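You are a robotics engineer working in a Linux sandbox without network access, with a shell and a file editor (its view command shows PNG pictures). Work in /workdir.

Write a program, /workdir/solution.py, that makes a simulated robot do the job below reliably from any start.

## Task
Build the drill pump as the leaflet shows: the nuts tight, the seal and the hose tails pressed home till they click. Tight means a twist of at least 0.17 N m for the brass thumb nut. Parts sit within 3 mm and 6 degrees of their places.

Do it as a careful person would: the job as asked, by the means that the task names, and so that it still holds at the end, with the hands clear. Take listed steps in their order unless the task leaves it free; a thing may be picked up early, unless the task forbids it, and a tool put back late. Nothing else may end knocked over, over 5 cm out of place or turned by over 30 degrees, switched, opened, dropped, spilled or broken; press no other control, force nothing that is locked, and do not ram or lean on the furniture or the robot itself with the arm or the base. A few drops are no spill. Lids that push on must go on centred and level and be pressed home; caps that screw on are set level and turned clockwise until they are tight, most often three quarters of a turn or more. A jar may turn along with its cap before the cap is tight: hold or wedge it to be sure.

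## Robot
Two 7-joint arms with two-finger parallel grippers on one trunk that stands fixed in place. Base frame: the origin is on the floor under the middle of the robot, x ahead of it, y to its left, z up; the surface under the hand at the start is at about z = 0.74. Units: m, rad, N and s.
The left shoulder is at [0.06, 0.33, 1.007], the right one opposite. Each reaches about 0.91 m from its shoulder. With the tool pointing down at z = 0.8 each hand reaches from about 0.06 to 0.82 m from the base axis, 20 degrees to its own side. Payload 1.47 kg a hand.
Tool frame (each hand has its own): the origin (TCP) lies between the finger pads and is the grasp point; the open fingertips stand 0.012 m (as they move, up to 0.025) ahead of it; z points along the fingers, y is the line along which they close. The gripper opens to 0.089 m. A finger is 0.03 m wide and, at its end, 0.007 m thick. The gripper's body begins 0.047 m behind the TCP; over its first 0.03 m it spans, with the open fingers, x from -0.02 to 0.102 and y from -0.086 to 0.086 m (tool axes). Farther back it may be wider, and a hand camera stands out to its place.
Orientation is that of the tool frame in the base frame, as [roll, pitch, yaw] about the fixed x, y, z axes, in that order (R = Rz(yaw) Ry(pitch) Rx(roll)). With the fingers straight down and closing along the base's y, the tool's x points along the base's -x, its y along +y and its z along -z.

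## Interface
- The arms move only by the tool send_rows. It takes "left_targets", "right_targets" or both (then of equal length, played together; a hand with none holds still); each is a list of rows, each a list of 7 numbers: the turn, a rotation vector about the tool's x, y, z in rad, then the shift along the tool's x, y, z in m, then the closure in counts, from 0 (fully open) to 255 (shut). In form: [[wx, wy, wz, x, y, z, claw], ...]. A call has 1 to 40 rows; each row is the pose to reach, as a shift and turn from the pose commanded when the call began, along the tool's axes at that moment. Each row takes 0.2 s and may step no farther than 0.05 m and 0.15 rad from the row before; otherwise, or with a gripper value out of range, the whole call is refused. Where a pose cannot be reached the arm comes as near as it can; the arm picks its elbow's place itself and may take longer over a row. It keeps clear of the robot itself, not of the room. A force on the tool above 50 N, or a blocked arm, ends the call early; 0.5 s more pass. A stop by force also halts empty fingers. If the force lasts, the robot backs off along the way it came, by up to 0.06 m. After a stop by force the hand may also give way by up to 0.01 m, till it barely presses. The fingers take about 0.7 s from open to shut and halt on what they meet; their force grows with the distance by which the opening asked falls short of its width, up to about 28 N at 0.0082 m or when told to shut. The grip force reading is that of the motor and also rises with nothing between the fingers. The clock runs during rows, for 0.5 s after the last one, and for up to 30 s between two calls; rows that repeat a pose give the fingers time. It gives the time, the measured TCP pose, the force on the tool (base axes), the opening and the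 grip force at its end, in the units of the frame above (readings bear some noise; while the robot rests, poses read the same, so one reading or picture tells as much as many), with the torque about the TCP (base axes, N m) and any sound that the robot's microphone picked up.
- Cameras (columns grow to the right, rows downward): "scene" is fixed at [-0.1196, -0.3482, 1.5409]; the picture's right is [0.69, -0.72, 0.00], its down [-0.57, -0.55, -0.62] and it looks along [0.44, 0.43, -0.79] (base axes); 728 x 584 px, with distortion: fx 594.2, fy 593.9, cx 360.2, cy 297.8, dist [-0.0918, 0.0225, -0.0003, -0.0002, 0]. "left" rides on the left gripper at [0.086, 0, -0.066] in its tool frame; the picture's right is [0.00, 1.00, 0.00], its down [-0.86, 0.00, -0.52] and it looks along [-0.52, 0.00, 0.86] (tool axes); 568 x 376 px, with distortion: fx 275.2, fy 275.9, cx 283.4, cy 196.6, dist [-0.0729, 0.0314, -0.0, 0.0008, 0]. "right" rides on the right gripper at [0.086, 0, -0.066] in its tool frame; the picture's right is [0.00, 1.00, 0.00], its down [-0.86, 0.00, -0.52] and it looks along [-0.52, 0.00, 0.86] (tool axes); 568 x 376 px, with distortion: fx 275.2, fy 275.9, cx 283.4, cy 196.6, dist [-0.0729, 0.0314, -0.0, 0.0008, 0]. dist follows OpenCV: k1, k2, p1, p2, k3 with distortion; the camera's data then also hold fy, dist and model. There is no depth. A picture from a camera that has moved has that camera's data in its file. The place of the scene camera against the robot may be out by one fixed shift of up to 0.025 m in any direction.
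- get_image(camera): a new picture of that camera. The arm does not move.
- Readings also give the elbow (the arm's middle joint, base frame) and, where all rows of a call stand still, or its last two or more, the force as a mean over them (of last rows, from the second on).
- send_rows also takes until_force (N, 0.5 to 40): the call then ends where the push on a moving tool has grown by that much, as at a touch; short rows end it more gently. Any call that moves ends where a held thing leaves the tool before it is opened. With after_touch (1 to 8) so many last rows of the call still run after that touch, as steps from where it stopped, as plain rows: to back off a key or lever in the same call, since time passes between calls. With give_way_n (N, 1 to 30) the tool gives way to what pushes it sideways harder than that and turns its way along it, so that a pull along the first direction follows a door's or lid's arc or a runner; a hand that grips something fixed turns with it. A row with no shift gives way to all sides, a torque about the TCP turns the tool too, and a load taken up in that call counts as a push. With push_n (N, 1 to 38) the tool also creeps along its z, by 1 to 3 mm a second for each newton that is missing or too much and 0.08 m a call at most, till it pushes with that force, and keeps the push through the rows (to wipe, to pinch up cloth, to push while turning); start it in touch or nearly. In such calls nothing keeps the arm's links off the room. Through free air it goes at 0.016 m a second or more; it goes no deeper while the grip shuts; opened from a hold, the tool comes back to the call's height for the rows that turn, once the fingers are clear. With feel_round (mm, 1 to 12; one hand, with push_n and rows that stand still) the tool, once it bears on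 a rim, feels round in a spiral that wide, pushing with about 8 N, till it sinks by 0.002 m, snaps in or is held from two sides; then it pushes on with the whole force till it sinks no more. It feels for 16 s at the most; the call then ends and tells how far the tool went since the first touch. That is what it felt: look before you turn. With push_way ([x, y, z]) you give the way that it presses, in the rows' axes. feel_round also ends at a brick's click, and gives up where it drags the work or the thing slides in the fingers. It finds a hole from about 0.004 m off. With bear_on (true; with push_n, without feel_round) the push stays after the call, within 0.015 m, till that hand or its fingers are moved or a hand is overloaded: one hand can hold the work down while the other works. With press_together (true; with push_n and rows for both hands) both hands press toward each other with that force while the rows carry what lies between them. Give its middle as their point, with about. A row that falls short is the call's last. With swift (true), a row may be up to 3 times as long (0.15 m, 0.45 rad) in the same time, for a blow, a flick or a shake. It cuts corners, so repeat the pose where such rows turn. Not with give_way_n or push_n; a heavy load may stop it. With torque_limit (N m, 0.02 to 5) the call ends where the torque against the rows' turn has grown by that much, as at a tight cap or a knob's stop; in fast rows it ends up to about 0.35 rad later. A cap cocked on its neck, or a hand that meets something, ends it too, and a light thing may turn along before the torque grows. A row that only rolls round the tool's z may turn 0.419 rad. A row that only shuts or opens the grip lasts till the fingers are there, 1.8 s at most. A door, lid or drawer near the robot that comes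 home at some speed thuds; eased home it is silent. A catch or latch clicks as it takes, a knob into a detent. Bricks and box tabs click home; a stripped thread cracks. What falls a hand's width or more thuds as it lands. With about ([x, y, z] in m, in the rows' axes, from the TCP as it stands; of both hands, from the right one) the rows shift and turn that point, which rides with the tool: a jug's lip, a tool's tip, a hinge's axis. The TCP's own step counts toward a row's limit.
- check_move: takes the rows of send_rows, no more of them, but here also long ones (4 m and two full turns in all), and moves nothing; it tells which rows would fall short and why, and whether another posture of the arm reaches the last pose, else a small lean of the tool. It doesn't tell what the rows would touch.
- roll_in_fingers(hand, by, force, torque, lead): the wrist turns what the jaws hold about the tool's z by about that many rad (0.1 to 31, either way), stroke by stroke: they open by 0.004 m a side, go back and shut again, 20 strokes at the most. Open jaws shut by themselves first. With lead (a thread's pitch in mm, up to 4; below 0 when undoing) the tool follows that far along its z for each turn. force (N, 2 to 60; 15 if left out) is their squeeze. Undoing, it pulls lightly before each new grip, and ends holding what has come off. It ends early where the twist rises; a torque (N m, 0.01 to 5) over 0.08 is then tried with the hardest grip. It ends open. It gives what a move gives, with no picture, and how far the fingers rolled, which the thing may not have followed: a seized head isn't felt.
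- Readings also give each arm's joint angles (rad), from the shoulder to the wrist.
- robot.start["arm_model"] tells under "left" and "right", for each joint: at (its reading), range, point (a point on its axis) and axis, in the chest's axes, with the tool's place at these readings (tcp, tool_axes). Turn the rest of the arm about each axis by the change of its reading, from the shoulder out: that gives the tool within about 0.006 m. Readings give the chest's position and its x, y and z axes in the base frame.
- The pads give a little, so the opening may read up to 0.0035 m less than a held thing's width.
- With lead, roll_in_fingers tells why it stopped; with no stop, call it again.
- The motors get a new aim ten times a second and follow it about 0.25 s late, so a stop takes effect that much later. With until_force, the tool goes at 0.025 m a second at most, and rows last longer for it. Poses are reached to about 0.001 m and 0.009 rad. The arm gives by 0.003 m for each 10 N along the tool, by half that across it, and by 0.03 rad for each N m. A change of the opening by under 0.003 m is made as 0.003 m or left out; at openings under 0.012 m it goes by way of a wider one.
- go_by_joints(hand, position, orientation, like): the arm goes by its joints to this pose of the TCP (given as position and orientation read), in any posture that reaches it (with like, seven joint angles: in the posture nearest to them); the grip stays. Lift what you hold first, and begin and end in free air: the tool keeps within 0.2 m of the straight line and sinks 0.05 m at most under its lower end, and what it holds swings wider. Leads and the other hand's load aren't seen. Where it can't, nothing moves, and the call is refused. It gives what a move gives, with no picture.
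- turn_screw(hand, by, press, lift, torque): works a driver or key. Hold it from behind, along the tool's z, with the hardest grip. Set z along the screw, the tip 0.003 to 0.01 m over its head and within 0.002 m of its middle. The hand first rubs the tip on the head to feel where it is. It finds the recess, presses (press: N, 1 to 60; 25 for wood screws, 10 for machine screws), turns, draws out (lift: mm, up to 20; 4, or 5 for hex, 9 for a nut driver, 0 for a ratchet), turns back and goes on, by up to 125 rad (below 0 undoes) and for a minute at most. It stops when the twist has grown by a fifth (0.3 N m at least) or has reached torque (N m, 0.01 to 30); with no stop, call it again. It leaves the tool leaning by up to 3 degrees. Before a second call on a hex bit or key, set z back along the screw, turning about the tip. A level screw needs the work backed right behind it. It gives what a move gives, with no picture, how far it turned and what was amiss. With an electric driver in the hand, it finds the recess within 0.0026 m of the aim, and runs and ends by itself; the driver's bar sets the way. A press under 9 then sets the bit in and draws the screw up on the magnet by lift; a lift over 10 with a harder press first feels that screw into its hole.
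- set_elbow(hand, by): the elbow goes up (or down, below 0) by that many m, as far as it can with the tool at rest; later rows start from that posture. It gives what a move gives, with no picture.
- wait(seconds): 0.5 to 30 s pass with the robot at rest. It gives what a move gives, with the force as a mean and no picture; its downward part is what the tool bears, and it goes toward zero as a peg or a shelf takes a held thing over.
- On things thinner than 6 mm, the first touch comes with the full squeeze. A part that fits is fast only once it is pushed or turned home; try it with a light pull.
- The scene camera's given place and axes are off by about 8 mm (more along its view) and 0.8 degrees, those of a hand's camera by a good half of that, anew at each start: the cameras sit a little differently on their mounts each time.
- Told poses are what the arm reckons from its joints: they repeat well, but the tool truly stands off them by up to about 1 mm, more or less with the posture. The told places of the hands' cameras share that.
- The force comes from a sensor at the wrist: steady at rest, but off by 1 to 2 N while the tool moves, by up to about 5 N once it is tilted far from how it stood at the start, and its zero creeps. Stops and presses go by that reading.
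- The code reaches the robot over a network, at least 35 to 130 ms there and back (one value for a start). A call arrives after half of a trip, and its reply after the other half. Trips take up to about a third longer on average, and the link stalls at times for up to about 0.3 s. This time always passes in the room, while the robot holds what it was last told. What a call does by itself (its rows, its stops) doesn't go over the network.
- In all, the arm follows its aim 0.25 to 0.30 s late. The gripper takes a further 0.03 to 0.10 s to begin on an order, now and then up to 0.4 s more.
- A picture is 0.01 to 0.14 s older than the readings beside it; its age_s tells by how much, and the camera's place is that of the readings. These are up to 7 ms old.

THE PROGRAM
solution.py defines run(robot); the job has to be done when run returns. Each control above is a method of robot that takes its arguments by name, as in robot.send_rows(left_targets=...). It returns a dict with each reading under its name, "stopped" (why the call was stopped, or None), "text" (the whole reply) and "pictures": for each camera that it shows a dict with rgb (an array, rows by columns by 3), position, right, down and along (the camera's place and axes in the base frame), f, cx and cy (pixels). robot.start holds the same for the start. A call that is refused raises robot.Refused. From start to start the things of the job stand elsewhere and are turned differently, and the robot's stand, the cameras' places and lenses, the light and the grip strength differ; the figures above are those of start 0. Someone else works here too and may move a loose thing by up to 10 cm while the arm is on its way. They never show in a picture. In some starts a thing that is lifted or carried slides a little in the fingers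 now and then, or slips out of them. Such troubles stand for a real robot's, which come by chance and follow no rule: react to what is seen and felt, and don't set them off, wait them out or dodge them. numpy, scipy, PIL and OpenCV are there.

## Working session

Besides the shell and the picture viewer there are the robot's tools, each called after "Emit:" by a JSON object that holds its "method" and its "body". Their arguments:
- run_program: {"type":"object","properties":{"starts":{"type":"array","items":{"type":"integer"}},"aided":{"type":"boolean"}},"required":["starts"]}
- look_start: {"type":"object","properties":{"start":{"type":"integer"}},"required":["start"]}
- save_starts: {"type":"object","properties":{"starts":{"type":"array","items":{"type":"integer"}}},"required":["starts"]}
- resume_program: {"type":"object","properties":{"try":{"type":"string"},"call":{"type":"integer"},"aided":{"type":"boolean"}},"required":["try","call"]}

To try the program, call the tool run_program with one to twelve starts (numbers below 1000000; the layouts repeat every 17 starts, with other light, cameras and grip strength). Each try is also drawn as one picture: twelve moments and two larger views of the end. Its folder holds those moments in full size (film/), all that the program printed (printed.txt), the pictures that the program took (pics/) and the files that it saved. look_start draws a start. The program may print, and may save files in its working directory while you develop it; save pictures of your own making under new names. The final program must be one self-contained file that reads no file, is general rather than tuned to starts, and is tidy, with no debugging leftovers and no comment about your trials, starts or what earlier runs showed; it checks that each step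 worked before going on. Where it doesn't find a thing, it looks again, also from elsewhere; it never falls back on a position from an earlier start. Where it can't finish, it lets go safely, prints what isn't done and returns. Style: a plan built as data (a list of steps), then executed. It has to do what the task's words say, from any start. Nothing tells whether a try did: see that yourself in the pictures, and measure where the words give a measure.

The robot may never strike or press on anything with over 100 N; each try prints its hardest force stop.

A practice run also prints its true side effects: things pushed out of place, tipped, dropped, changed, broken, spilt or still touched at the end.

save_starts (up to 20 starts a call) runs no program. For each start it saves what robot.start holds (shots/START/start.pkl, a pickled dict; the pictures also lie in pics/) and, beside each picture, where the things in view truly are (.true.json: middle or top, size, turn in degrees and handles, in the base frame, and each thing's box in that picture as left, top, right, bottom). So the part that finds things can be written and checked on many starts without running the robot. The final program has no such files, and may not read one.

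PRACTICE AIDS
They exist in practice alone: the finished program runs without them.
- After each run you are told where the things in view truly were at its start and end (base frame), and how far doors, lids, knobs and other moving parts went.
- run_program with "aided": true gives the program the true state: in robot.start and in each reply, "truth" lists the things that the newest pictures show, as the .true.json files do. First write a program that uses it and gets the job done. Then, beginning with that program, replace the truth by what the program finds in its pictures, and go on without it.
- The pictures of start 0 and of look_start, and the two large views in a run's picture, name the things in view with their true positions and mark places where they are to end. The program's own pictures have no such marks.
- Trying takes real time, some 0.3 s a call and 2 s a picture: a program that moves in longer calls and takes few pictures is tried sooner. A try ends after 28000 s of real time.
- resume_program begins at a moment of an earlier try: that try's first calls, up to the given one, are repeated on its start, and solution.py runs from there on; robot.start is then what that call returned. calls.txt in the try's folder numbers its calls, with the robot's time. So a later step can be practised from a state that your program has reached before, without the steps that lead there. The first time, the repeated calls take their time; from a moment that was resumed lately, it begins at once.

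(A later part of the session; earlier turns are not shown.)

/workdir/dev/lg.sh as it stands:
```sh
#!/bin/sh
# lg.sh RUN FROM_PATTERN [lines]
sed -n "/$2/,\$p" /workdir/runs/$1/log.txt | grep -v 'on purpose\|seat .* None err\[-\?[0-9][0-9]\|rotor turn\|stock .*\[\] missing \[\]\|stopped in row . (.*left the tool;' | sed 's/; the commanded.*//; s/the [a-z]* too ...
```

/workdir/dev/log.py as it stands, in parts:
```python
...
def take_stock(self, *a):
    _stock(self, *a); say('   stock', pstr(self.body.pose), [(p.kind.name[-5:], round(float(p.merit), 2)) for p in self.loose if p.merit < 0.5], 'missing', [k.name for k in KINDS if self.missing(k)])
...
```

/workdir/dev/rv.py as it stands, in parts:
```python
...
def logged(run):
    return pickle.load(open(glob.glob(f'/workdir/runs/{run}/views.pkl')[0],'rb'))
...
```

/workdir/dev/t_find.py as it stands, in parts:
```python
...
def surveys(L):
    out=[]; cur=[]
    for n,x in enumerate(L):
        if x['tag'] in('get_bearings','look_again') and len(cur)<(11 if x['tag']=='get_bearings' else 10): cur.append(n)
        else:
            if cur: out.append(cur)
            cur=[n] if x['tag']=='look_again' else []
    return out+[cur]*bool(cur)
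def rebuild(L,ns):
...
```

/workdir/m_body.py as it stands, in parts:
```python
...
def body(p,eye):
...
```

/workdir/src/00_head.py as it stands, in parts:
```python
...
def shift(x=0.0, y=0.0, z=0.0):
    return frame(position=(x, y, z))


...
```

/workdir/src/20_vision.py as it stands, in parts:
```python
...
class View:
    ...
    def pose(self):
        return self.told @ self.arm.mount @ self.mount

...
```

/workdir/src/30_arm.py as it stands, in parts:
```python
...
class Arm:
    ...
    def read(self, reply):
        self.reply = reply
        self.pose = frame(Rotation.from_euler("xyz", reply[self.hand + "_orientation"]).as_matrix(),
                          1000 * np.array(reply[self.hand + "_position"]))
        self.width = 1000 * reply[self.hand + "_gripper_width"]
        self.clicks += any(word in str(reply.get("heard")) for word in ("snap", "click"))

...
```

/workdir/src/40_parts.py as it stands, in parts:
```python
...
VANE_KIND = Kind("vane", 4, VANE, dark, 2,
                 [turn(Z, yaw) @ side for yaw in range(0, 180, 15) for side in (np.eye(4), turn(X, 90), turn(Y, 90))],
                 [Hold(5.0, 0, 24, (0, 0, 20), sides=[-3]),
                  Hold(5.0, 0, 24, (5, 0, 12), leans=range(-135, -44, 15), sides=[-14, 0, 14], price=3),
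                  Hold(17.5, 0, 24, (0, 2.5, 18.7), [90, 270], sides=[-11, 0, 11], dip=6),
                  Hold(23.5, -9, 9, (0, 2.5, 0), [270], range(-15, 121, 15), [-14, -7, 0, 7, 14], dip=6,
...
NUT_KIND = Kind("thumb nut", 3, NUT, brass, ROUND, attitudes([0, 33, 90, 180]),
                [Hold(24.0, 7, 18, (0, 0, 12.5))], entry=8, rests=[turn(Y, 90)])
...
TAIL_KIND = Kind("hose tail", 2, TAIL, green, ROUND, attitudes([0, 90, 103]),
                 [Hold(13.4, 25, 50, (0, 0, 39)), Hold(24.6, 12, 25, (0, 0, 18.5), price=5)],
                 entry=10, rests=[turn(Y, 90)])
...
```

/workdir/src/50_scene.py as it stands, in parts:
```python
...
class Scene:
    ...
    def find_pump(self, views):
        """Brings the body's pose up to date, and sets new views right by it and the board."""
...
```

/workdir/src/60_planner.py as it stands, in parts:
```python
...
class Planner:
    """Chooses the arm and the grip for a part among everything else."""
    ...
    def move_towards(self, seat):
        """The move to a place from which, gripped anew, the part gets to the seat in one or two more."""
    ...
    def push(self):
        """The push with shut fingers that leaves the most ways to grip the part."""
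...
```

Emit:
{"method": "run_program", "body": {"starts": [35,36,37,38,39,40,41,42,43,44,45,46], "aided": true}}

```text
start 35: the program ran to its end; ended at 1294 s after 458 calls; force stops 0; side effects: none; picture: runs/030_start35/film.png
truly, at the start (base frame, m): pump rotor middle [0.302, 0.107, 0.779], turned 17.0 degrees; pump vane middle [0.39, 0.32, 0.764], turned 0.0 degrees; pump vane middle [0.39, 0.275, 0.764], turned 0.0 degrees; pump vane middle [0.39, 0.23, 0.764], turned 0.0 degrees; pump vane middle [0.39, 0.185, 0.764], turned 0.0 degrees; pump gasket middle [0.577, -0.135, 0.763], turned -90.0 degrees; pump cover middle [0.625, 0.253, 0.763], turned -88.0 degrees; brass thumb nut middle [0.406, -0.169, 0.761], turned -110.0 degrees; brass thumb nut middle [0.67, -0.054, 0.751], turned 92.0 degrees; brass thumb nut middle [0.31, -0.157, 0.751], turned 87.0 degrees; shaft seal middle [0.664, 0.147, 0.754], turned -168.0 degrees; hose tail middle [0.334, -0.13, 0.764], turned -76.0 degrees; hose tail middle [0.304, -0.085, 0.752], turned -144.0 degrees; pump body middle [0.526, 0.07, 0.784], turned -90.0 degrees; pump parts board middle [0.49, 0.07, 0.753], turned -90.0 degrees; blue work t-shirt middle [0.549, 0.507, 0.79], its own corners (two of the hem, then the upper outer ends) [[0.506, 0.408, 0.746], [0.524, 0.44, 0.745], [0.589, 0.41, 0.774], [0.574, 0.41, 0.748]], the middle of its top edge [0.57, 0.566, 0.822], 12% lying open
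truly, at the end (base frame, m): pump rotor middle [0.525, 0.07, 0.798], turned 0.0 degrees; pump gasket middle [0.521, 0.078, 0.794], turned 30.0 degrees; pump cover middle [0.532, 0.071, 0.806], turned -89.0 degrees; brass thumb nut middle [0.571, 0.071, 0.811], turned -160.0 degrees; brass thumb nut middle [0.502, 0.11, 0.811], turned -91.0 degrees; brass thumb nut middle [0.31, -0.157, 0.751], turned 87.0 degrees; shaft seal middle [0.664, 0.147, 0.754], turned -167.0 degrees; hose tail middle [0.334, -0.13, 0.764], turned -76.0 degrees; hose tail middle [0.304, -0.085, 0.752], turned -144.0 degrees
set nut 3 on its stud: the thumb nut is hemmed in
set nut 3 on its stud: the thumb nut is hemmed in
set nut 3 on its stud: the thumb nut is hemmed in
set nut 3 on its stud: the thumb nut is hemmed in
set nut 3 on its stud: the thumb nut is hemmed in
set nut 3 on its stud: the thumb nut is hemmed in
set nut 3 on its stud: the thumb nut is hemmed in
set nut 3 on its stud: the thumb nut is hemmed in
set nut 3 on its stud: the thumb nut is hemmed in
set nut 3 on its stud: the thumb nut is hemmed in
Not done: set nut 3 on its stud; tighten nut 3; set the seal on the shaft; press the seal home; set hose tail 1 into its port; press hose tail 1 home; set hose tail 2 into its port; press hose tail 2 home; take the hands away.
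real 1554

start 36: the program ran to its end; ended at 1765 s after 713 calls; force stops 0; side effects: none; picture: runs/030_start36/film.png
truly, at the start (base frame, m): pump rotor middle [0.439, 0.344, 0.791], turned 119.0 degrees; pump vane middle [0.29, 0.32, 0.764], turned 0.0 degrees; pump vane middle [0.29, 0.275, 0.764], turned 0.0 degrees; pump vane middle [0.29, 0.23, 0.764], turned 0.0 degrees; pump vane middle [0.29, 0.185, 0.764], turned 0.0 degrees; pump gasket middle [0.477, -0.135, 0.763], turned -90.0 degrees; pump cover middle [0.507, 0.232, 0.763], turned -94.0 degrees; brass thumb nut middle [0.208, -0.137, 0.751], turned -91.0 degrees; brass thumb nut middle [0.252, 0.135, 0.761], turned -30.0 degrees; brass thumb nut middle [0.247, 0.01, 0.761], turned -37.0 degrees; shaft seal middle [0.338, 0.334, 0.758], turned -77.0 degrees; hose tail middle [0.321, -0.192, 0.764], turned 75.0 degrees; hose tail middle [0.408, -0.055, 0.764], turned -99.0 degrees; pump body middle [0.426, 0.07, 0.784], turned -90.0 degrees; pump parts board middle [0.39, 0.07, 0.753], turned -90.0 degrees; chalk reel middle [0.495, -0.316, 0.794], turned -78.0 degrees
truly, at the end (base frame, m): pump rotor middle [0.424, 0.07, 0.798], turned 91.0 degrees; pump gasket middle [0.42, 0.064, 0.794], turned 150.0 degrees; pump cover middle [0.42, 0.076, 0.806], turned 31.0 degrees; brass thumb nut middle [0.402, 0.03, 0.811], turned 89.0 degrees; brass thumb nut middle [0.401, 0.109, 0.811], turned -52.0 degrees; brass thumb nut middle [0.47, 0.071, 0.811], turned -23.0 degrees; shaft seal middle [0.424, 0.07, 0.816], turned -124.0 degrees; hose tail middle [0.423, 0.146, 0.806], turned 56.0 degrees; hose tail middle [0.425, -0.006, 0.806], turned -35.0 degrees
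slide vane 1 into its slot: the right arm did not get through: stopped in row 6 (right hand): the held thing left the tool; the commanded pose is now the measured one
lay the gasket on: the right arm did not get through: stopped in row 6 (right hand): the held thing left the tool; the commanded pose is now the measured one
lay the gasket on: the fingers did not get the gasket
lay the gasket on: the fingers did not get the gasket
lay the gasket on: the gasket is hemmed in
lay the gasket on: the fingers did not get the gasket
lay the gasket on: the gasket is hemmed in
lay the gasket on: the fingers did not get the gasket
lay the gasket on: the fingers did not get the gasket
set nut 1 on its stud: the right arm did not get through: stopped in row 4 (right hand): the held thing left the tool; the commanded pose is now the measured one
The pump is built.
real 1983

start 37: the program ran to its end; ended at 1144 s after 388 calls; force stops 0; side effects: none; picture: runs/030_start37/film.png
truly, at the start (base frame, m): pump rotor middle [0.332, 0.133, 0.791], turned 8.0 degrees; pump vane middle [0.39, 0.17, 0.764], turned 0.0 degrees; pump vane middle [0.39, 0.125, 0.764], turned 0.0 degrees; pump vane middle [0.39, 0.08, 0.764], turned 0.0 degrees; pump vane middle [0.39, 0.035, 0.764], turned 0.0 degrees; pump gasket middle [0.577, -0.285, 0.763], turned -90.0 degrees; pump cover middle [0.632, 0.129, 0.763], turned 130.0 degrees; brass thumb nut middle [0.613, -0.05, 0.761], turned 114.0 degrees; brass thumb nut middle [0.327, -0.24, 0.761], turned -120.0 degrees; brass thumb nut middle [0.327, -0.305, 0.761], turned -3.0 degrees; shaft seal middle [0.449, 0.202, 0.758], turned -30.0 degrees; hose tail middle [0.388, -0.085, 0.765], turned -22.0 degrees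; hose tail middle [0.717, -0.243, 0.752], turned 14.0 degrees; pump body middle [0.526, -0.08, 0.784], turned -90.0 degrees; pump parts board middle [0.49, -0.08, 0.753], turned -90.0 degrees; earplug box middle [0.475, -0.465, 0.791], turned -98.0 degrees
truly, at the end (base frame, m): pump rotor middle [0.514, -0.074, 0.798], turned -92.0 degrees; pump gasket middle [0.52, -0.075, 0.794], turned -96.0 degrees; pump cover middle [0.51, -0.068, 0.806], turned 25.0 degrees; brass thumb nut middle [0.559, -0.078, 0.811], turned 155.0 degrees; brass thumb nut middle [0.494, -0.032, 0.811], turned -79.0 degrees; brass thumb nut middle [0.487, -0.111, 0.811], turned -5.0 degrees; shaft seal middle [0.513, -0.074, 0.816], turned 126.0 degrees; hose tail middle [0.521, 0.002, 0.806], turned -173.0 degrees; hose tail middle [0.506, -0.15, 0.806], turned 80.0 degrees
The pump is built.
real 1672

start 38: the program ran to its end; ended at 1051 s after 368 calls; force stops 0; side effects: none; picture: runs/030_start38/film.png
truly, at the start (base frame, m): pump rotor middle [0.532, 0.072, 0.791], turned -107.0 degrees; pump vane middle [0.29, 0.32, 0.764], turned 0.0 degrees; pump vane middle [0.29, 0.275, 0.764], turned 0.0 degrees; pump vane middle [0.29, 0.23, 0.764], turned 0.0 degrees; pump vane middle [0.29, 0.185, 0.764], turned 0.0 degrees; pump gasket middle [0.477, -0.135, 0.763], turned -90.0 degrees; pump cover middle [0.512, 0.269, 0.763], turned -105.0 degrees; brass thumb nut middle [0.554, -0.032, 0.761], turned 151.0 degrees; brass thumb nut middle [0.295, 0.089, 0.761], turned 75.0 degrees; brass thumb nut middle [0.209, -0.157, 0.751], turned 89.0 degrees; shaft seal middle [0.356, 0.354, 0.758], turned -142.0 degrees; hose tail middle [0.321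, -0.039, 0.764], turned 87.0 degrees; hose tail middle [0.385, -0.108, 0.764], turned 36.0 degrees; pump body middle [0.426, 0.07, 0.784], turned -90.0 degrees; pump parts board middle [0.39, 0.07, 0.753], turned -90.0 degrees; earplug box middle [0.375, -0.315, 0.791], turned -98.0 degrees
truly, at the end (base frame, m): pump rotor middle [0.425, 0.07, 0.798], turned 180.0 degrees; pump gasket middle [0.431, 0.069, 0.794], turned -91.0 degrees; pump cover middle [0.421, 0.063, 0.806], turned 150.0 degrees; brass thumb nut middle [0.471, 0.069, 0.811], turned 108.0 degrees; brass thumb nut middle [0.402, 0.11, 0.811], turned -27.0 degrees; brass thumb nut middle [0.401, 0.03, 0.811], turned -39.0 degrees; shaft seal middle [0.424, 0.07, 0.816], turned -82.0 degrees; hose tail middle [0.424, -0.006, 0.806], turned -32.0 degrees; hose tail middle [0.425, 0.146, 0.806], turned 31.0 degrees
The pump is built.
real 1482

start 39: the program ran to its end; ended at 1380 s after 546 calls; force stops 0; side effects: none; picture: runs/030_start39/film.png
truly, at the start (base frame, m): pump rotor middle [0.37, 0.167, 0.791], turned -170.0 degrees; pump vane middle [0.29, 0.22, 0.764], turned 0.0 degrees; pump vane middle [0.29, 0.175, 0.764], turned 0.0 degrees; pump vane middle [0.29, 0.13, 0.764], turned 0.0 degrees; pump vane middle [0.29, 0.085, 0.764], turned 0.0 degrees; pump gasket middle [0.477, -0.235, 0.763], turned -90.0 degrees; pump cover middle [0.541, 0.2, 0.763], turned -123.0 degrees; brass thumb nut middle [0.549, -0.076, 0.761], turned -44.0 degrees; brass thumb nut middle [0.272, 0.015, 0.761], turned -105.0 degrees; brass thumb nut middle [0.278, -0.029, 0.761], turned -63.0 degrees; shaft seal middle [0.531, 0.022, 0.758], turned 141.0 degrees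; hose tail middle [0.546, -0.136, 0.764], turned 117.0 degrees; hose tail middle [0.28, -0.14, 0.764], turned 47.0 degrees; blue work t-shirt middle [0.449, 0.406, 0.79], its own corners (two of the hem, then the upper outer ends) [[0.406, 0.308, 0.746], [0.425, 0.34, 0.745], [0.489, 0.31, 0.774], [0.474, 0.31, 0.748]], the middle of its top edge [0.47, 0.465, 0.822], 12% lying open; pump body middle [0.426, -0.03, 0.784], turned -90.0 degrees; pump parts board middle [0.39, -0.03, 0.753], turned -90.0 degrees
truly, at the end (base frame, m): pump rotor middle [0.425, -0.032, 0.798], turned -91.0 degrees; pump gasket middle [0.432, -0.033, 0.794], turned -91.0 degrees; pump cover middle [0.421, -0.026, 0.806], turned 28.0 degrees; brass thumb nut middle [0.471, -0.033, 0.811], turned -75.0 degrees; brass thumb nut middle [0.403, 0.008, 0.811], turned -148.0 degrees; brass thumb nut middle [0.401, -0.071, 0.811], turned -103.0 degrees; shaft seal middle [0.425, -0.033, 0.816], turned 52.0 degrees; hose tail middle [0.714, -0.095, 0.752], turned 16.0 degrees; hose tail middle [0.427, 0.044, 0.806], turned 71.0 degrees
set hose tail 1 into its port: the hose tail is not where it was
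set hose tail 2 into its port: no loose hose tail is in sight
set hose tail 2 into its port: no loose hose tail is in sight
set hose tail 2 into its port: no loose hose tail is in sight
set hose tail 2 into its port: no loose hose tail is in sight
set hose tail 2 into its port: no loose hose tail is in sight
set hose tail 2 into its port: no loose hose tail is in sight
set hose tail 2 into its port: no loose hose tail is in sight
set hose tail 2 into its port: no loose hose tail is in sight
set hose tail 2 into its port: no loose hose tail is in sight
set hose tail 2 into its port: no loose hose tail is in sight
Not done: set hose tail 2 into its port; press hose tail 2 home; take the hands away.
real 1735

start 40: the program ran to its end; ended at 1946 s after 704 calls; force stops 0; side effects: none; picture: runs/030_start40/film.png
truly, at the start (base frame, m): pump rotor middle [0.328, 0.183, 0.791], turned 9.0 degrees; pump vane middle [0.39, 0.27, 0.764], turned 0.0 degrees; pump vane middle [0.39, 0.225, 0.764], turned 0.0 degrees; pump vane middle [0.39, 0.18, 0.764], turned 0.0 degrees; pump vane middle [0.39, 0.135, 0.764], turned 0.0 degrees; pump gasket middle [0.577, -0.185, 0.763], turned -90.0 degrees; pump cover middle [0.595, 0.262, 0.763], turned 143.0 degrees; brass thumb nut middle [0.651, -0.025, 0.761], turned 55.0 degrees; brass thumb nut middle [0.348, -0.22, 0.761], turned -90.0 degrees; brass thumb nut middle [0.384, -0.006, 0.761], turned 31.0 degrees; shaft seal middle [0.466, 0.295, 0.758], turned 163.0 degrees; hose tail middle [0.419, -0.076, 0.764], turned 1.0 degrees; hose tail middle [0.358, -0.068, 0.764], turned -116.0 degrees; pump body middle [0.526, 0.02, 0.784], turned -90.0 degrees; pump parts board middle [0.49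, 0.02, 0.753], turned -90.0 degrees; earplug box middle [0.475, -0.365, 0.791], turned -98.0 degrees
truly, at the end (base frame, m): pump rotor middle [0.538, 0.019, 0.798], turned 172.0 degrees; pump gasket middle [0.535, 0.025, 0.794], turned 26.0 degrees; pump cover middle [0.544, 0.018, 0.806], turned -93.0 degrees; brass thumb nut middle [0.512, -0.02, 0.811], turned -55.0 degrees; brass thumb nut middle [0.583, 0.016, 0.811], turned -69.0 degrees; brass thumb nut middle [0.517, 0.06, 0.811], turned 61.0 degrees; shaft seal middle [0.537, 0.018, 0.816], turned -38.0 degrees; hose tail middle [0.436, 0.14, 0.764], turned 32.0 degrees; hose tail middle [0.538, 0.085, 0.81], turned 51.0 degrees
slide vane 2 into its slot: the right arm did not get through: stopped in row 5 (right hand): the held thing left the tool; the commanded pose is now the measured one
set hose tail 1 into its port: the hose tail is not down in its seat
set hose tail 1 into its port: the hose tail has slipped
set hose tail 1 into its port: the fingers did not get the hose tail
set hose tail 1 into its port: the fingers did not get the hose tail
set hose tail 1 into its port: the fingers did not get the hose tail
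set hose tail 1 into its port: the fingers did not get the hose tail
set hose tail 1 into its port: the hose tail is hemmed in
set hose tail 1 into its port: the hose tail is not where it was
set hose tail 1 into its port: the hose tail is not where it was
set hose tail 1 into its port: the hose tail is not where it was
Not done: set hose tail 1 into its port; press hose tail 1 home; set hose tail 2 into its port; press hose tail 2 home; take the hands away.
real 2640

start 41: the program ran to its end; ended at 1073 s after 368 calls; force stops 0; side effects: none; picture: runs/030_start41/film.png
truly, at the start (base frame, m): pump rotor middle [0.284, 0.138, 0.791], turned 89.0 degrees; pump vane middle [0.34, 0.27, 0.764], turned 0.0 degrees; pump vane middle [0.34, 0.225, 0.764], turned 0.0 degrees; pump vane middle [0.34, 0.18, 0.764], turned 0.0 degrees; pump vane middle [0.34, 0.135, 0.764], turned 0.0 degrees; pump gasket middle [0.527, -0.185, 0.763], turned -90.0 degrees; pump cover middle [0.59, 0.199, 0.763], turned 125.0 degrees; brass thumb nut middle [0.359, 0.1, 0.761], turned -112.0 degrees; brass thumb nut middle [0.281, -0.173, 0.761], turned -2.0 degrees; brass thumb nut middle [0.339, -0.17, 0.761], turned 37.0 degrees; shaft seal middle [0.284, 0.308, 0.755], turned 22.0 degrees; hose tail middle [0.28, -0.064, 0.764], turned 99.0 degrees; hose tail middle [0.312, 0.027, 0.764], turned -80.0 degrees; pump body middle [0.476, 0.02, 0.784], turned -90.0 degrees; pump parts board middle [0.44, 0.02, 0.753], turned -90.0 degrees; blue work t-shirt middle [0.499, 0.457, 0.79], its own corners (two of the hem, then the upper outer ends) [[0.456, 0.358, 0.746], [0.474, 0.39, 0.745], [0.539, 0.36, 0.774], [0.524, 0.36, 0.748]], the middle of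 its top edge [0.52, 0.516, 0.822], 12% lying open
truly, at the end (base frame, m): pump rotor middle [0.474, 0.017, 0.798], turned 90.0 degrees; pump gasket middle [0.48, 0.017, 0.794], turned -90.0 degrees; pump cover middle [0.47, 0.023, 0.806], turned 30.0 degrees; brass thumb nut middle [0.451, 0.057, 0.811], turned -140.0 degrees; brass thumb nut middle [0.45, -0.022, 0.811], turned -20.0 degrees; brass thumb nut middle [0.52, 0.017, 0.811], turned -67.0 degrees; shaft seal middle [0.473, 0.017, 0.816], turned -138.0 degrees; hose tail middle [0.474, 0.094, 0.806], turned 164.0 degrees; hose tail middle [0.473, -0.058, 0.806], turned -163.0 degrees
The pump is built.
real 1587

start 42: the program ran to its end; ended at 1450 s after 575 calls; force stops 0; side effects: none; picture: runs/030_start42/film.png
truly, at the start (base frame, m): pump rotor middle [0.336, -0.012, 0.791], turned 114.0 degrees; pump vane middle [0.39, 0.27, 0.764], turned 0.0 degrees; pump vane middle [0.39, 0.225, 0.764], turned 0.0 degrees; pump vane middle [0.39, 0.18, 0.764], turned 0.0 degrees; pump vane middle [0.39, 0.135, 0.764], turned 0.0 degrees; pump gasket middle [0.577, -0.185, 0.763], turned -90.0 degrees; pump cover middle [0.588, 0.263, 0.763], turned 33.0 degrees; brass thumb nut middle [0.635, 0.0, 0.761], turned -8.0 degrees; brass thumb nut middle [0.428, -0.238, 0.761], turned 20.0 degrees; brass thumb nut middle [0.34, -0.229, 0.761], turned -151.0 degrees; shaft seal middle [0.627, 0.084, 0.758], turned -20.0 degrees; hose tail middle [0.369, 0.051, 0.765], turned -91.0 degrees; hose tail middle [0.703, -0.188, 0.752], turned 133.0 degrees; earplug box middle [0.475, -0.365, 0.791], turned -98.0 degrees; chalk reel middle [0.595, -0.366, 0.794], turned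 -78.0 degrees; pump body middle [0.526, 0.02, 0.784], turned -90.0 degrees
truly, at the end (base frame, m): pump rotor middle [0.525, 0.02, 0.798], turned -1.0 degrees; pump gasket middle [0.532, 0.02, 0.794], turned -89.0 degrees; pump cover middle [0.531, 0.02, 0.806], turned -90.0 degrees; brass thumb nut middle [0.501, 0.06, 0.811], turned -67.0 degrees; brass thumb nut middle [0.502, -0.02, 0.811], turned -170.0 degrees; brass thumb nut middle [0.57, 0.02, 0.811], turned -157.0 degrees; shaft seal middle [0.524, 0.02, 0.816], turned -78.0 degrees; hose tail middle [0.525, -0.056, 0.806], turned -10.0 degrees; hose tail middle [0.524, 0.096, 0.806], turned 3.0 degrees
slide vane 4 into its slot: the right arm did not get through: stopped in row 22 (right hand): the held thing left the tool; the commanded pose is now the measured one
slide vane 4 into its slot: the left arm did not get through: stopped in row 10 (left hand): the held thing left the tool; the commanded pose is now the measured one
set hose tail 1 into its port: the hose tail has slipped
The pump is built.
real 1849

start 43: the program ran to its end; ended at 1462 s after 539 calls; force stops 0; side effects: none; picture: runs/030_start43/film.png
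truly, at the start (base frame, m): pump rotor middle [0.345, 0.131, 0.791], turned 165.0 degrees; pump vane middle [0.29, 0.17, 0.764], turned 0.0 degrees; pump vane middle [0.29, 0.125, 0.764], turned 0.0 degrees; pump vane middle [0.29, 0.08, 0.764], turned 0.0 degrees; pump vane middle [0.29, 0.035, 0.764], turned 0.0 degrees; pump gasket middle [0.477, -0.285, 0.763], turned -90.0 degrees; pump cover middle [0.499, 0.113, 0.763], turned 78.0 degrees; brass thumb nut middle [0.21, -0.254, 0.751], turned 95.0 degrees; brass thumb nut middle [0.52, -0.074, 0.761], turned 4.0 degrees; brass thumb nut middle [0.526, -0.181, 0.761], turned 51.0 degrees; shaft seal middle [0.284, -0.034, 0.758], turned -137.0 degrees; hose tail middle [0.3, -0.141, 0.765], turned -72.0 degrees; hose tail middle [0.292, -0.255, 0.765], turned -23.0 degrees; blue work t-shirt middle [0.449, 0.357, 0.79], its own corners (two of the hem, then the upper outer ends) [[0.406, 0.258, 0.746], [0.424, 0.29, 0.745], [0.489, 0.26, 0.774], [0.474, 0.26, 0.748]], the middle of its top edge [0.47, 0.416, 0.822], 12% lying open; grey laundry tub middle [0.455, 0.36, 0.782], turned -90.0 degrees; earplug box middle [0.375, -0.465, 0.791], turned -98.0 degrees
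truly, at the end (base frame, m): pump rotor middle [0.423, -0.083, 0.798], turned -91.0 degrees; pump gasket middle [0.43, -0.083, 0.794], turned -91.0 degrees; pump cover middle [0.419, -0.089, 0.806], turned 149.0 degrees; brass thumb nut middle [0.399, -0.123, 0.811], turned 106.0 degrees; brass thumb nut middle [0.469, -0.084, 0.811], turned -39.0 degrees; brass thumb nut middle [0.401, -0.043, 0.811], turned 40.0 degrees; shaft seal middle [0.423, -0.083, 0.816], turned -71.0 degrees; hose tail middle [0.424, -0.007, 0.806], turned 10.0 degrees; hose tail middle [0.421, -0.159, 0.806], turned -99.0 degrees; folded blue work t-shirt middle [0.404, -0.549, 0.769], turned -89.0 degrees
set hose tail 2 into its port: the fingers did not get the hose tail
set hose tail 2 into its port: the hose tail is not down in its seat
press hose tail 2 home: the hose tail is not down in its seat
press hose tail 2 home: the hose tail is not where it was
The pump is built.
real 1896

start 44: the program did not end by itself; ended at 1181 s after 502 calls; force stops 0; side effects: none; picture: runs/030_start44/film.png
truly, at the start (base frame, m): pump rotor middle [0.315, -0.066, 0.791], turned -96.0 degrees; pump vane middle [0.34, 0.22, 0.764], turned 0.0 degrees; pump vane middle [0.34, 0.175, 0.764], turned 0.0 degrees; pump vane middle [0.34, 0.13, 0.764], turned 0.0 degrees; pump vane middle [0.34, 0.085, 0.764], turned 0.0 degrees; pump gasket middle [0.527, -0.235, 0.763], turned -90.0 degrees; pump cover middle [0.598, 0.203, 0.763], turned 12.0 degrees; brass thumb nut middle [0.597, 0.051, 0.761], turned -153.0 degrees; brass thumb nut middle [0.259, -0.259, 0.751], turned 89.0 degrees; brass thumb nut middle [0.351, -0.222, 0.761], turned -118.0 degrees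; shaft seal middle [0.276, 0.065, 0.758], turned -177.0 degrees; hose tail middle [0.341, 0.011, 0.764], turned -9.0 degrees; hose tail middle [0.6, -0.106, 0.764], turned -111.0 degrees; blue work t-shirt middle [0.499, 0.407, 0.79], its own corners (two of the hem, then the upper outer ends) [[0.456, 0.308, 0.746], [0.474, 0.34, 0.745], [0.539, 0.31, 0.774], [0.524, 0.31, 0.748]], the middle of its top edge [0.52, 0.466, 0.822], 12% lying open; grey laundry tub middle [0.505, 0.41, 0.782], turned -90.0 degrees; pump body middle [0.476, -0.03, 0.784], turned -90.0 degrees
truly, at the end (base frame, m): pump rotor middle [0.474, -0.032, 0.798], turned -88.0 degrees; pump gasket middle [0.48, -0.032, 0.794], turned -88.0 degrees; pump cover middle [0.481, -0.032, 0.806], turned -88.0 degrees; brass thumb nut middle [0.52, -0.03, 0.811], turned -107.0 degrees; brass thumb nut middle [0.248, -0.313, 0.751], turned 69.0 degrees; brass thumb nut middle [0.45, 0.008, 0.811], turned -104.0 degrees; shaft seal middle [0.276, 0.065, 0.758], turned -177.0 degrees; hose tail middle [0.333, 0.018, 0.765], turned 80.0 degrees; hose tail middle [0.597, -0.096, 0.765], turned 159.0 degrees; pump body middle [0.475, -0.032, 0.784], turned -89.0 degrees; pump parts board middle [0.44, -0.03, 0.753], turned -90.0 degrees; earplug box middle [0.425, -0.415, 0.791], turned -98.0 degrees; chalk reel middle [0.545, -0.416, 0.794], turned -78.0 degrees; folded blue work t-shirt middle [0.454, -0.499, 0.769], turned -89.0 degrees; folded blue work t-shirt middle [0.471, -0.494, 0.749], turned -91.0 degrees; drill pump leaflet middle [0.858, -0.036, 0.873], turned -93.0 degrees
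set the rotor into the body: the right arm did not get through: stopped in row 8 (right hand): the held thing left the tool; the commanded pose is now the measured one
set nut 3 on its stud: the left arm did not get through: stopped in row 4 (left hand): the held thing left the tool; the commanded pose is now the measured one
set nut 3 on its stud: the left arm did not get through: stopped in row 3 (left hand): the held thing left the tool; the commanded pose is now the measured one
set nut 3 on its stud: the left arm did not get through: stopped in row 6 (left hand): the held thing left the tool; the commanded pose is now the measured one
set nut 3 on its stud: the left arm did not get through: stopped in row 4 (left hand): the held thing left the tool; the commanded pose is now the measured one
set nut 3 on its stud: no loose thumb nut is in sight
set nut 3 on its stud: the left arm did not get through: stopped in row 4 (left hand): the held thing left the tool; the commanded pose is now the measured one

start 45: the program ran to its end; ended at 1584 s after 644 calls; force stops 0; side effects: none; picture: runs/030_start45/film.png
truly, at the start (base frame, m): pump rotor middle [0.525, 0.17, 0.796], turned -90.0 degrees; pump vane middle [0.44, 0.27, 0.764], turned 0.0 degrees; pump vane middle [0.44, 0.225, 0.764], turned 0.0 degrees; pump vane middle [0.44, 0.18, 0.764], turned 0.0 degrees; pump vane middle [0.44, 0.135, 0.764], turned 0.0 degrees; pump gasket middle [0.627, -0.185, 0.763], turned -90.0 degrees; pump cover middle [0.665, 0.229, 0.763], turned 158.0 degrees; brass thumb nut middle [0.413, -0.025, 0.761], turned -21.0 degrees; brass thumb nut middle [0.521, -0.241, 0.761], turned 175.0 degrees; brass thumb nut middle [0.449, -0.198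, 0.761], turned 37.0 degrees; shaft seal middle [0.367, 0.223, 0.755], turned -121.0 degrees; hose tail middle [0.432, 0.044, 0.764], turned 98.0 degrees; hose tail middle [0.349, -0.186, 0.752], turned 177.0 degrees; pump body middle [0.576, 0.02, 0.784], turned -90.0 degrees; pump parts board middle [0.54, 0.02, 0.753], turned -90.0 degrees; earplug box middle [0.525, -0.365, 0.791], turned -98.0 degrees
truly, at the end (base frame, m): pump rotor middle [0.572, 0.027, 0.798], turned 179.0 degrees; pump gasket middle [0.579, 0.026, 0.794], turned -90.0 degrees; pump cover middle [0.579, 0.026, 0.806], turned -90.0 degrees; brass thumb nut middle [0.548, 0.066, 0.811], turned -99.0 degrees; brass thumb nut middle [0.549, -0.013, 0.811], turned -70.0 degrees; brass thumb nut middle [0.618, 0.027, 0.811], turned -111.0 degrees; shaft seal middle [0.572, 0.026, 0.816], turned -95.0 degrees; hose tail middle [0.571, 0.103, 0.806], turned 175.0 degrees; hose tail middle [0.572, -0.049, 0.806], turned -4.0 degrees
set the rotor into the body: the right arm did not get through: stopped in row 5 (right hand): the held thing left the tool; the commanded pose is now the measured one
slide vane 1 into its slot: the left arm did not get through: stopped in row 5 (left hand): the held thing left the tool; the commanded pose is now the measured one
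slide vane 3 into its slot: the left arm did not get through: stopped in row 6 (left hand): the held thing left the tool; the commanded pose is now the measured one
set the cover on: the left arm did not get through: stopped in row 6 (left hand): the held thing left the tool; the commanded pose is now the measured one
set the cover on: the fingers did not get the cover
The pump is built.
real 1954

start 46: the program ran to its end; ended at 1469 s after 595 calls; force stops 0; side effects: none; picture: runs/030_start46/film.png
truly, at the start (base frame, m): pump rotor middle [0.471, 0.209, 0.791], turned 71.0 degrees; pump vane middle [0.39, 0.22, 0.764], turned 0.0 degrees; pump vane middle [0.39, 0.175, 0.764], turned 0.0 degrees; pump vane middle [0.39, 0.13, 0.764], turned 0.0 degrees; pump vane middle [0.39, 0.085, 0.764], turned 0.0 degrees; pump gasket middle [0.577, -0.235, 0.763], turned -90.0 degrees; pump cover middle [0.654, 0.187, 0.764], turned 110.0 degrees; brass thumb nut middle [0.362, -0.085, 0.761], turned -45.0 degrees; brass thumb nut middle [0.328, -0.194, 0.761], turned -122.0 degrees; brass thumb nut middle [0.387, -0.147, 0.761], turned 178.0 degrees; shaft seal middle [0.411, 0.043, 0.758], turned -5.0 degrees; hose tail middle [0.395, -0.23, 0.764], turned -154.0 degrees; hose tail middle [0.308, -0.297, 0.754], turned -149.0 degrees; pump body middle [0.526, -0.03, 0.784], turned -90.0 degrees; pump parts board middle [0.49, -0.03, 0.753], turned -90.0 degrees; earplug box middle [0.475, -0.415, 0.791], turned -98.0 degrees
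truly, at the end (base frame, m): pump rotor middle [0.525, -0.03, 0.798], turned -2.0 degrees; pump vane middle [0.524, -0.051, 0.78], turned 88.0 degrees; pump vane middle [0.545, -0.031, 0.78], turned -2.0 degrees; pump vane middle [0.526, -0.011, 0.78], turned 89.0 degrees; pump vane middle [0.504, -0.03, 0.78], turned 179.0 degrees; pump gasket middle [0.532, -0.031, 0.794], turned -92.0 degrees; pump cover middle [0.699, 0.211, 0.757], turned 120.0 degrees; brass thumb nut middle [0.571, -0.032, 0.811], turned -153.0 degrees; brass thumb nut middle [0.501, -0.07, 0.811], turned -93.0 degrees; brass thumb nut middle [0.504, 0.01, 0.811], turned -79.0 degrees; shaft seal middle [0.525, -0.031, 0.798], turned 27.0 degrees; hose tail middle [0.395, -0.23, 0.764], turned -154.0 degrees; hose tail middle [0.305, -0.298, 0.753], turned -143.0 degrees
set the cover on: the cover is not where it was
press the seal home: the seal does not click
press the seal home: the seal is not down in its seat
press the seal home: the seal does not click
press the seal home: the seal is not down in its seat
press the seal home: the seal does not click
press the seal home: the seal is not down in its seat
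press the seal home: the seal does not click
press the seal home: the seal does not click
press the seal home: the seal does not click
press the seal home: the seal does not click
Not done: press the seal home; set hose tail 1 into its port; press hose tail 1 home; set hose tail 2 into its port; press hose tail 2 home; take the hands away.
real 1584
```

```bash
cd /workdir; tail -8 runs/030_start44/printed.txt | cut -c1-250; ls runs/030_start44; tail -3 runs/030_start44/calls.txt | cut -c1-200; dev/lg.sh 030_start44 'set nut 3' 60; echo; dev/lg.sh 030_start46 'set the cover' 14
```

```text
set the rotor into the body: the right arm did not get through: stopped in row 8 (right hand): the held thing left the tool; the commanded pose is now the measured one
set nut 3 on its stud: the left arm did not get through: stopped in row 4 (left hand): the held thing left the tool; the commanded pose is now the measured one
set nut 3 on its stud: the left arm did not get through: stopped in row 3 (left hand): the held thing left the tool; the commanded pose is now the measured one
set nut 3 on its stud: the left arm did not get through: stopped in row 6 (left hand): the held thing left the tool; the commanded pose is now the measured one
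set nut 3 on its stud: the left arm did not get through: stopped in row 4 (left hand): the held thing left the tool; the commanded pose is now the measured one
set nut 3 on its stud: no loose thumb nut is in sight
set nut 3 on its stud: the left arm did not get through: stopped in row 4 (left hand): the held thing left the tool; the commanded pose is now the measured one
calls.txt
film
film.png
log.txt
pics
printed.txt
solution.py
500 1178.8 s get_image
501 1181.2 s go_by_joints
502 1181.3 s get_image
== set nut 3 on its stud (t730, real 977, v53)
pick thumb nut left cost12.0 final=False part [268, -258, 752] tilt88.8 yaw169.2 tooltilt 1>0
v53 close thumb nut True m0.67 moved[0, -0, -0][0, 0, 0] err[0, -0, 1]
let go at [268, -259, 775] tilt88.5 yaw175.7 w0.0
pick thumb nut left cost12.0 final=False part [268, -263, 751] tilt87.8 yaw175.4 tooltilt 2>0
v64 close thumb nut True m0.63 moved[0, 0, 0][-0, -1, 0] err[0, -0, 1]
let go at [268, -263, 773] tilt88.5 yaw179.6 w0.0
pick thumb nut left cost12.2 final=False part [267, -274, 752] tilt90.7 yaw-8.2 tooltilt 1>0
v75 close thumb nut True m0.62 moved[0, -0, -0][0, 0, 0] err[0, -0, 1]
let go at [267, -274, 782] tilt90.7 yaw-7.7 w0.0
pick thumb nut left cost13.3 final=False part [263, -301, 751] tilt87.9 yaw171.8 tooltilt 2>0
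v86 close thumb nut True m0.64 moved[0, 0, 0][-0, -1, -0] err[0, -0, 1]
let go at [264, -301, 775] tilt88.6 yaw174.9 w0.0
t1018 l  at [247, -298, 862] w32.0 left hand out of reach, approached as far as the arm can: row 1 (row 1: the arm would meet the other arm;
t1018 l  at [247, -298, 863] w32.0 left hand out of reach, approached as far as the arm can: row 1 (row 1: the arm would meet the other arm;
t1019 l  at [247, -298, 863] w32.0 left hand out of reach, approached as far as the arm can: row 1 (row 1: the arm would meet the other arm;
t1020 l  at [247, -298, 863] w32.0 left hand out of reach, approached as far as the arm can: row 1 (row 1: the arm would meet the other arm;
t1022 l  at [247, -298, 863] w88.9 left hand out of reach, approached as far as the arm can: row 1 (row 1: the arm would meet the other arm;
t1023 l  at [247, -298, 863] w88.9 left hand out of reach, approached as far as the arm can: row 1 (row 1: the arm would meet the other arm;
stock [474, -31, 752] tilt0.0 yaw1.4 [] missing ['thumb nut']
TROUBLE in put_in no loose thumb nut is in sight w88.9
pick thumb nut left cost12.5 final=False part [261, -305, 752] tilt90.3 yaw-19.0 tooltilt 0>0
v107 close thumb nut True m0.61 moved[-0, -0, -0][0, 0, -1] err[0, -0, 1]
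let go at [261, -305, 775] tilt90.3 yaw-20.4 w0.0
t1143 l  at [243, -298, 858] w32.0 left hand out of reach, approached as far as the arm can: row 1 (row 1: the arm would meet the other arm;
t1144 l  at [243, -298, 860] w32.0 left hand out of reach, approached as far as the arm can: row 1 (row 1: the arm would meet the other arm;
t1144 l  at [243, -298, 860] w32.0 left hand out of reach, approached as far as the arm can: row 1 (row 1: the arm would meet the other arm;
t1145 l  at [243, -298, 860] w32.0 left hand out of reach, approached as far as the arm can: row 1 (row 1: the arm would meet the other arm;
t1147 l  at [243, -298, 860] w88.5 left hand out of reach, approached as far as the arm can: row 1 (row 1: the arm would meet the other arm;
t1148 l  at [243, -298, 860] w88.5 left hand out of reach, approached as far as the arm can: row 1 (row 1: the arm would meet the other arm;

== set the cover on (t263, real 274, v29)
pick cover left cost4.6 final=True part [657, 190, 751] tilt13.9 yaw-158.3 tooltilt 6>15
v29 close cover False m0.05 moved[0, 0, 0][-0, 0, -0] err[-43, -23, 6] tilt14/7
TROUBLE in line_up the cover is not where it was w34.7
v30 seat cover 0.0 err[-165, -240, 49] tilt0/7
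== set nut 1 on its stud (t321, real 314, v40)
pick thumb nut right cost2.6 final=True part [363, -85, 751] tilt0.0 yaw1.0 tooltilt 15>15
v40 close thumb nut True m0.69 moved[-0, -0, 0][-0, 0, -0] err[0, -0, -0]
v41 grip m0.50  err[-0, -0, -0]
let go at [570, -30, 809] tilt0.2 yaw-105.1 w24.1
v42 seat thumb nut 0.0 err[-0, -0, -0]
== tighten nut 1 (t358, real 345, v43)
v43 seat thumb nut 0.0 err[0, -0, 0]
t430 r by31 at [571, -31, 836] w36.0 fingers rolled: 18.151
```

```bash
cd /workdir; free -m; cat /sys/fs/cgroup/memory.max /sys/fs/cgroup/memory.peak /sys/fs/cgroup/memory.events 2>/dev/null; dmesg 2>/dev/null | tail -3; df -h /workdir | tail -1; du -sh runs; cat > dev/t_mem.py <<'E'
import resource
exec(open('/workdir/dev/t_find.py').read())
def mem(s): print(s,resource.getrusage(resource.RUSAGE_SELF).ru_maxrss//1024,'MB',flush=True)
mem('import'); L=logged('030_start35'); mem('log')
sc,V,T=rebuild(L,surveys(L)[0]); mem('views'); sc.find_pump(V); sc.take_stock(V,12); mem('stock')
for kind,seat in((VANE_KIND,shift(19,0,16)),(NUT_KIND,shift(46,0,56)),(TAIL_KIND,shift(0,76,30))):
    P=[Planner(sc,p,sc.arms[0],[]) for p in sc.loose if p.kind is kind]; t0=time.time()
    for p in P: p.move_towards(sc.body.pose@seat)
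    mem(kind.name+' %.0fs'%(time.time()-t0)); P[0].push(); mem('push %.0fs'%(time.time()-t0))
E
python dev/t_mem.py
```

```text
               total        used        free      shared  buff/cache   available
Mem:            3984         352        3392          13         470        3631
Swap:              0           0           0
/dev/vda        252G  6.7G   75G   9% /
5.2G	runs
import 93 MB
log 177 MB
views 212 MB
stock 307 MB
vane 48s 728 MB
push 48s 728 MB
thumb nut 42s 912 MB
push 43s 912 MB
hose tail 48s 912 MB
push 48s 912 MB
```

```bash
cd /workdir; dev/lg.sh 030_start40 'set hose tail 1' 70; echo; dev/lg.sh 030_start43 'set hose tail 2' 45; echo;  dev/lg.sh 030_start42 'set hose tail 1' 22
```

```text
== set hose tail 1 into its port (t1022, real 1463, v64)
pick hose tail left cost6.8 final=True part [374, -47, 764] tilt89.3 yaw-139.9 tooltilt 44>45
v64 close hose tail True m0.62 moved[7, 10, -0][-0, 0, 0] err[0, 0, 0]
pick hose tail left cost6.7 final=True part [381, -36, 764] tilt89.3 yaw-139.4 tooltilt 59>30
v65 close hose tail True m0.63 moved[0, 0, 2][5, -3, -1] err[0, 0, -0] tilt95/90
v66 grip m0.41 slid[1, -0, -2][0, 8, -0] err[1, 3, 1]
t1067 l until4 at [546, 114, 844] w13.2 FORCE
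t1085 l push_8 feel_3 at [546, 113, 844] w13.2 went: [-0.0005, -0.0012, -0.0005]
v67 grip m0.35  err[1, 2, 0] tilt1/12
v68 grip m0.42  err[1, 2, 0] tilt0/12
v68 confirm pump body True m0.83 moved[2, -0, -0][0, -0, -1] err[0, 0, 0]
t1093 l until4 at [551, 112, 843] w13.2 FORCE
t1108 l push_8 feel_3 at [552, 115, 836] w13.2 went: [0.002, 0.0027, -0.0074] stopped in row 4 (left hand): it sank and bears again, or is h
v69 grip m0.38 slid[-3, 0, 1][-0, -16, 0] err[-1, 0, 0]
let go at [540, 92, 785] tilt14.9 yaw-119.3 w13.2
v70 confirm pump body True m0.89 moved[1, -3, 0][-0, -0, -0] err[-0, 1, 0]
v70 seat hose tail None err[3, 9, -3] tilt0/25
TROUBLE in put_in the hose tail is not down in its seat w21.3
v71 seat hose tail None err[3, 9, -3] tilt0/25
stock [537, 19, 753] tilt0.0 yaw-3.6 [(' tail', 0.39)] missing []
pick hose tail right cost12.7 final=False part [384, -68, 768] tilt98.5 yaw-178.7 tooltilt 9>0
v81 close hose tail True m0.61 moved[0, 0, -2][0, 4, -0] err[0, 0, -3]
v82 grip m0.37 slid[0, 0, 2][0, 0, 0] err[-2, -2, -5]
let go at [423, 38, 763] tilt89.8 yaw-147.2 w13.5
pick hose tail left cost7.6 final=True part [423, 38, 763] tilt89.8 yaw-147.2 tooltilt 45>45
v83 close hose tail True m0.58 moved[-2, -1, 1][0, -0, 0] err[0, 0, 1] tilt90/102
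v84 grip m0.57 slid[0, -0, -1][0, 4, -0] err[2, 2, 0] tilt4/12
t1243 l until4 at [554, 114, 865] w13.2 FORCE
t1261 l push_8 feel_3 at [554, 116, 858] w0.0 went: [-0.0009, 0.0027, -0.007] stopped in row 4 (left hand): it sank and bears again, or is h
v85 grip m0.28  err[6, 7, -5] tilt1/35
TROUBLE in insert the hose tail has slipped w0.0
let go at [544, 97, 808] tilt1.1 yaw-122.1 w0.0
v86 seat hose tail None err[4, 10, -2] tilt0/31
stock [537, 19, 752] tilt0.0 yaw-3.6 [(' tail', 0.39)] missing []
pick hose tail left cost8.6 final=True part [534, 67, 821] tilt111.6 yaw-98.3 tooltilt 52>60
v96 close hose tail True m0.37 moved[3, 0, -0][1, -1, 5] err[1, 6, 2] tilt111/31
TROUBLE in pick the fingers did not get the hose tail w0.0
v97 seat hose tail None err[4, 10, -2] tilt0/31
stock [537, 19, 752] tilt0.1 yaw-3.6 [] missing ['hose tail']
pick hose tail right cost14.7 final=False part [419, 162, 765] tilt89.8 yaw-41.7 tooltilt 15>0
v107 close hose tail True m0.58 moved[-1, -1, 0][0, 0, 0] err[-0, -0, 0]
TROUBLE in pick the fingers did not get the hose tail w9.9
v108 seat hose tail None err[4, 10, -2] tilt0/31
stock [537, 19, 752] tilt0.1 yaw-3.6 [(' tail', 0.48), (' tail', 0.37)] missing []
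pick hose tail left cost15.1 final=False part [417, 155, 765] tilt89.8 yaw-40.1 tooltilt 15>0
v118 close hose tail True m0.57 moved[0, -3, 2][4, 5, 4] err[1, -0, 1] tilt96/102
TROUBLE in pick the fingers did not get the hose tail w0.0
v119 seat hose tail None err[4, 9, -2] tilt0/30
stock [537, 19, 752] tilt0.0 yaw-3.6 [(' tail', 0.36)] missing []
pick hose tail right cost16.4 final=False part [414, 151, 769] tilt100.4 yaw142.9 tooltilt 18>0
v129 close hose tail True m0.55 moved[-0, 0, -0][1, -1, -1] err[0, 0, 0]
TROUBLE in pick the fingers did not get the hose tail w0.0
v130 seat hose tail None err[4, 10, -1] tilt0/30
stock [537, 19, 753] tilt0.1 yaw-3.6 [(' tail', 0.45)] missing []
TROUBLE in put_in the hose tail is hemmed in w88.8
v140 seat hose tail None err[4, 9, -1] tilt0/30
stock [537, 19, 753] tilt0.0 yaw-3.6 [(' tail', 0.41)] missing []
pick hose tail right cost11.8 final=False part [537, 50, 794] tilt89.9 yaw96.7 tooltilt 0>0
v150 close hose tail False m0.26 moved[0, 0, 0][0, -0, 0] err[2, -9, -15] tilt90/30
TROUBLE in line_up the hose tail is not where it was w20.7
v151 seat hose tail None err[4, 9, -2] tilt0/30
stock [537, 18, 752] tilt0.0 yaw-3.6 [(' tail', 0.35)] missing []
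pick hose tail left cost13.6 final=False part [544, 64, 805] tilt104.8 yaw-81.8 tooltilt 15>0
v161 close hose tail False m0.28 moved[0, 0, 0][0, 0, 0] err[3, 3, -10] tilt105/30
TROUBLE in line_up the hose tail is not where it was w21.6
v162 seat hose tail None err[4, 10, -1] tilt0/30
stock [537, 19, 753] tilt0.1 yaw-3.6 [(' tail', 0.38)] missing []
pick hose tail right cost15.7 final=False part [545, 103, 798] tilt81.9 yaw-111.3 tooltilt 7>15
v172 close hose tail True m0.38 moved[-10, -22, 37][3, -42, -174] err[6, 18, 19] tilt106/30
pick hose tail left cost7.1 final=True part [534, 80, 836] tilt106.2 yaw-74.6 tooltilt 61>45

== set hose tail 2 into its port (t1074, real 1561, v60)
pick hose tail left cost11.7 final=False part [300, -231, 764] tilt88.4 yaw-111.8 tooltilt 2>0
v60 close hose tail True m0.59 moved[7, 11, -0][-1, 0, -0] err[0, -0, 0]
pick hose tail left cost11.5 final=False part [307, -219, 764] tilt87.5 yaw-112.2 tooltilt 3>0
v61 close hose tail True m0.63 moved[0, -0, -0][0, -0, 0] err[0, -0, 0]
TROUBLE in pick the fingers did not get the hose tail w0.0
v62 seat hose tail None err[-2, -152, 1]
pick hose tail left cost12.6 final=False part [306, -222, 768] tilt98.5 yaw66.4 tooltilt 6>15
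v72 close hose tail True m0.53 moved[1, -0, -0][-0, -0, -1] err[1, -0, 0]
v73 grip m0.10  err[0, 0, 1]
t1243 l until3 at [477, 93, 787] w13.2 FORCE
let go at [505, 66, 765] tilt90.4 yaw-36.7 w13.2
pick hose tail right cost7.4 final=True part [505, 66, 765] tilt90.4 yaw-36.7 tooltilt 45>45
v74 close hose tail True m0.57 moved[-4, 0, -0][-0, -0, -1] err[-2, 0, 0] tilt90/102
v75 grip m0.48  err[-1, -0, 1] tilt0/12
v75 confirm pump body True m0.89 moved[-1, -0, -0][0, 0, -0] err[-1, -1, 0]
t1283 r until4 at [438, -170, 844] w13.2 FORCE
t1294 r push_8 feel_3 at [437, -167, 836] w13.2 went: [-0.0007, 0.0028, -0.0075] stopped in row 4 (right hand): it sank and bears again, or 
v76 grip m0.15  err[1, 0, -1] tilt1/12
let go at [419, -155, 784] tilt0.6 yaw146.0 w13.2
v77 seat hose tail None err[1, -3, -3] tilt0/12
TROUBLE in put_in the hose tail is not down in its seat w21.1
v78 seat hose tail 0.0 err[3, -3, -2] tilt0/12
== press hose tail 2 home (t1337, real 1808, v88)
v88 seat hose tail None err[3, -3, -3] tilt0/12
TROUBLE in stand_over the hose tail is not down in its seat w0.0
v89 seat hose tail None err[3, -3, -2] tilt0/12
pick hose tail right cost2.5 final=True part [416, -154, 804] tilt0.0 yaw0.0 tooltilt 15>15
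v99 close hose tail False m0.20 moved[0, 0, 0][-0, -0, 0] err[-1, 2, 18] tilt0/12
TROUBLE in line_up the hose tail is not where it was w20.8
v100 seat hose tail 0.0 err[3, -3, -2] tilt0/12
t1454 l until26 at [422, -159, 854] w0.0 heard: snap FORCE
== take the hands away (t1455, real 1892, v111)

== set hose tail 1 into its port (t1112, real 1530, v76)
pick hose tail left cost7.6 final=True part [395, 50, 765] tilt91.7 yaw2.9 tooltilt 32>60
v76 close hose tail True m0.58 moved[11, -0, 1][0, -4, 0] err[-0, -0, 0] tilt95/90
pick hose tail right cost8.8 final=True part [406, 50, 767] tilt95.4 yaw3.4 tooltilt 35>60
v77 close hose tail True m0.61 moved[-6, 1, -3][0, 9, -1] err[-6, 1, 0]
v78 grip m0.39 slid[2, 0, -4][0, -0, 0] err[-3, 1, 10]
v78 confirm pump body True m0.77 moved[-1, 1, -0][0, -0, 0] err[-1, 0, 0]
t1165 r until4 at [505, 106, 847] w12.5 FORCE
t1169 r push_8 feel_3 at [503, 108, 839] w11.6 went: [-0.0033, 0.0015, -0.0072] stopped in row 4 (right hand): it sank and bears again, or i
v79 grip m0.35 slid[-1, 0, 2][0, 0, 0] err[-3, 1, 8]
v80 grip m0.47  err[-3, 0, 7]
t1174 r until4 at [504, 107, 848] w11.6 FORCE
v81 grip m0.00  err[-72, 51, 52] tilt0/89
TROUBLE in insert the hose tail has slipped w0.0
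let go at [520, 98, 792] tilt0.3 yaw-29.9 w0.0
pick hose tail right cost15.4 final=False part [689, -208, 758] tilt102.4 yaw-113.2 tooltilt 3>15
v92 close hose tail True m0.58 moved[1, 2, -0][2, -1, 0] err[-0, 3, 0]
v93 grip m0.39 slid[0, 0, 2][0, 0, 0] err[-2, -1, -0]
let go at [406, 38, 763] tilt89.9 yaw137.2 w12.7
pick hose tail left cost7.4 final=True part [406, 38, 763] tilt89.9 yaw137.2 tooltilt 60>30
v94 close hose tail True m0.60 moved[2, 1, 2][2, -2, 0] err[-0, -0, 1]
v95 grip m0.30 slid[-0, 0, -2][-0, -0, 0] err[0, 1, 2]
```

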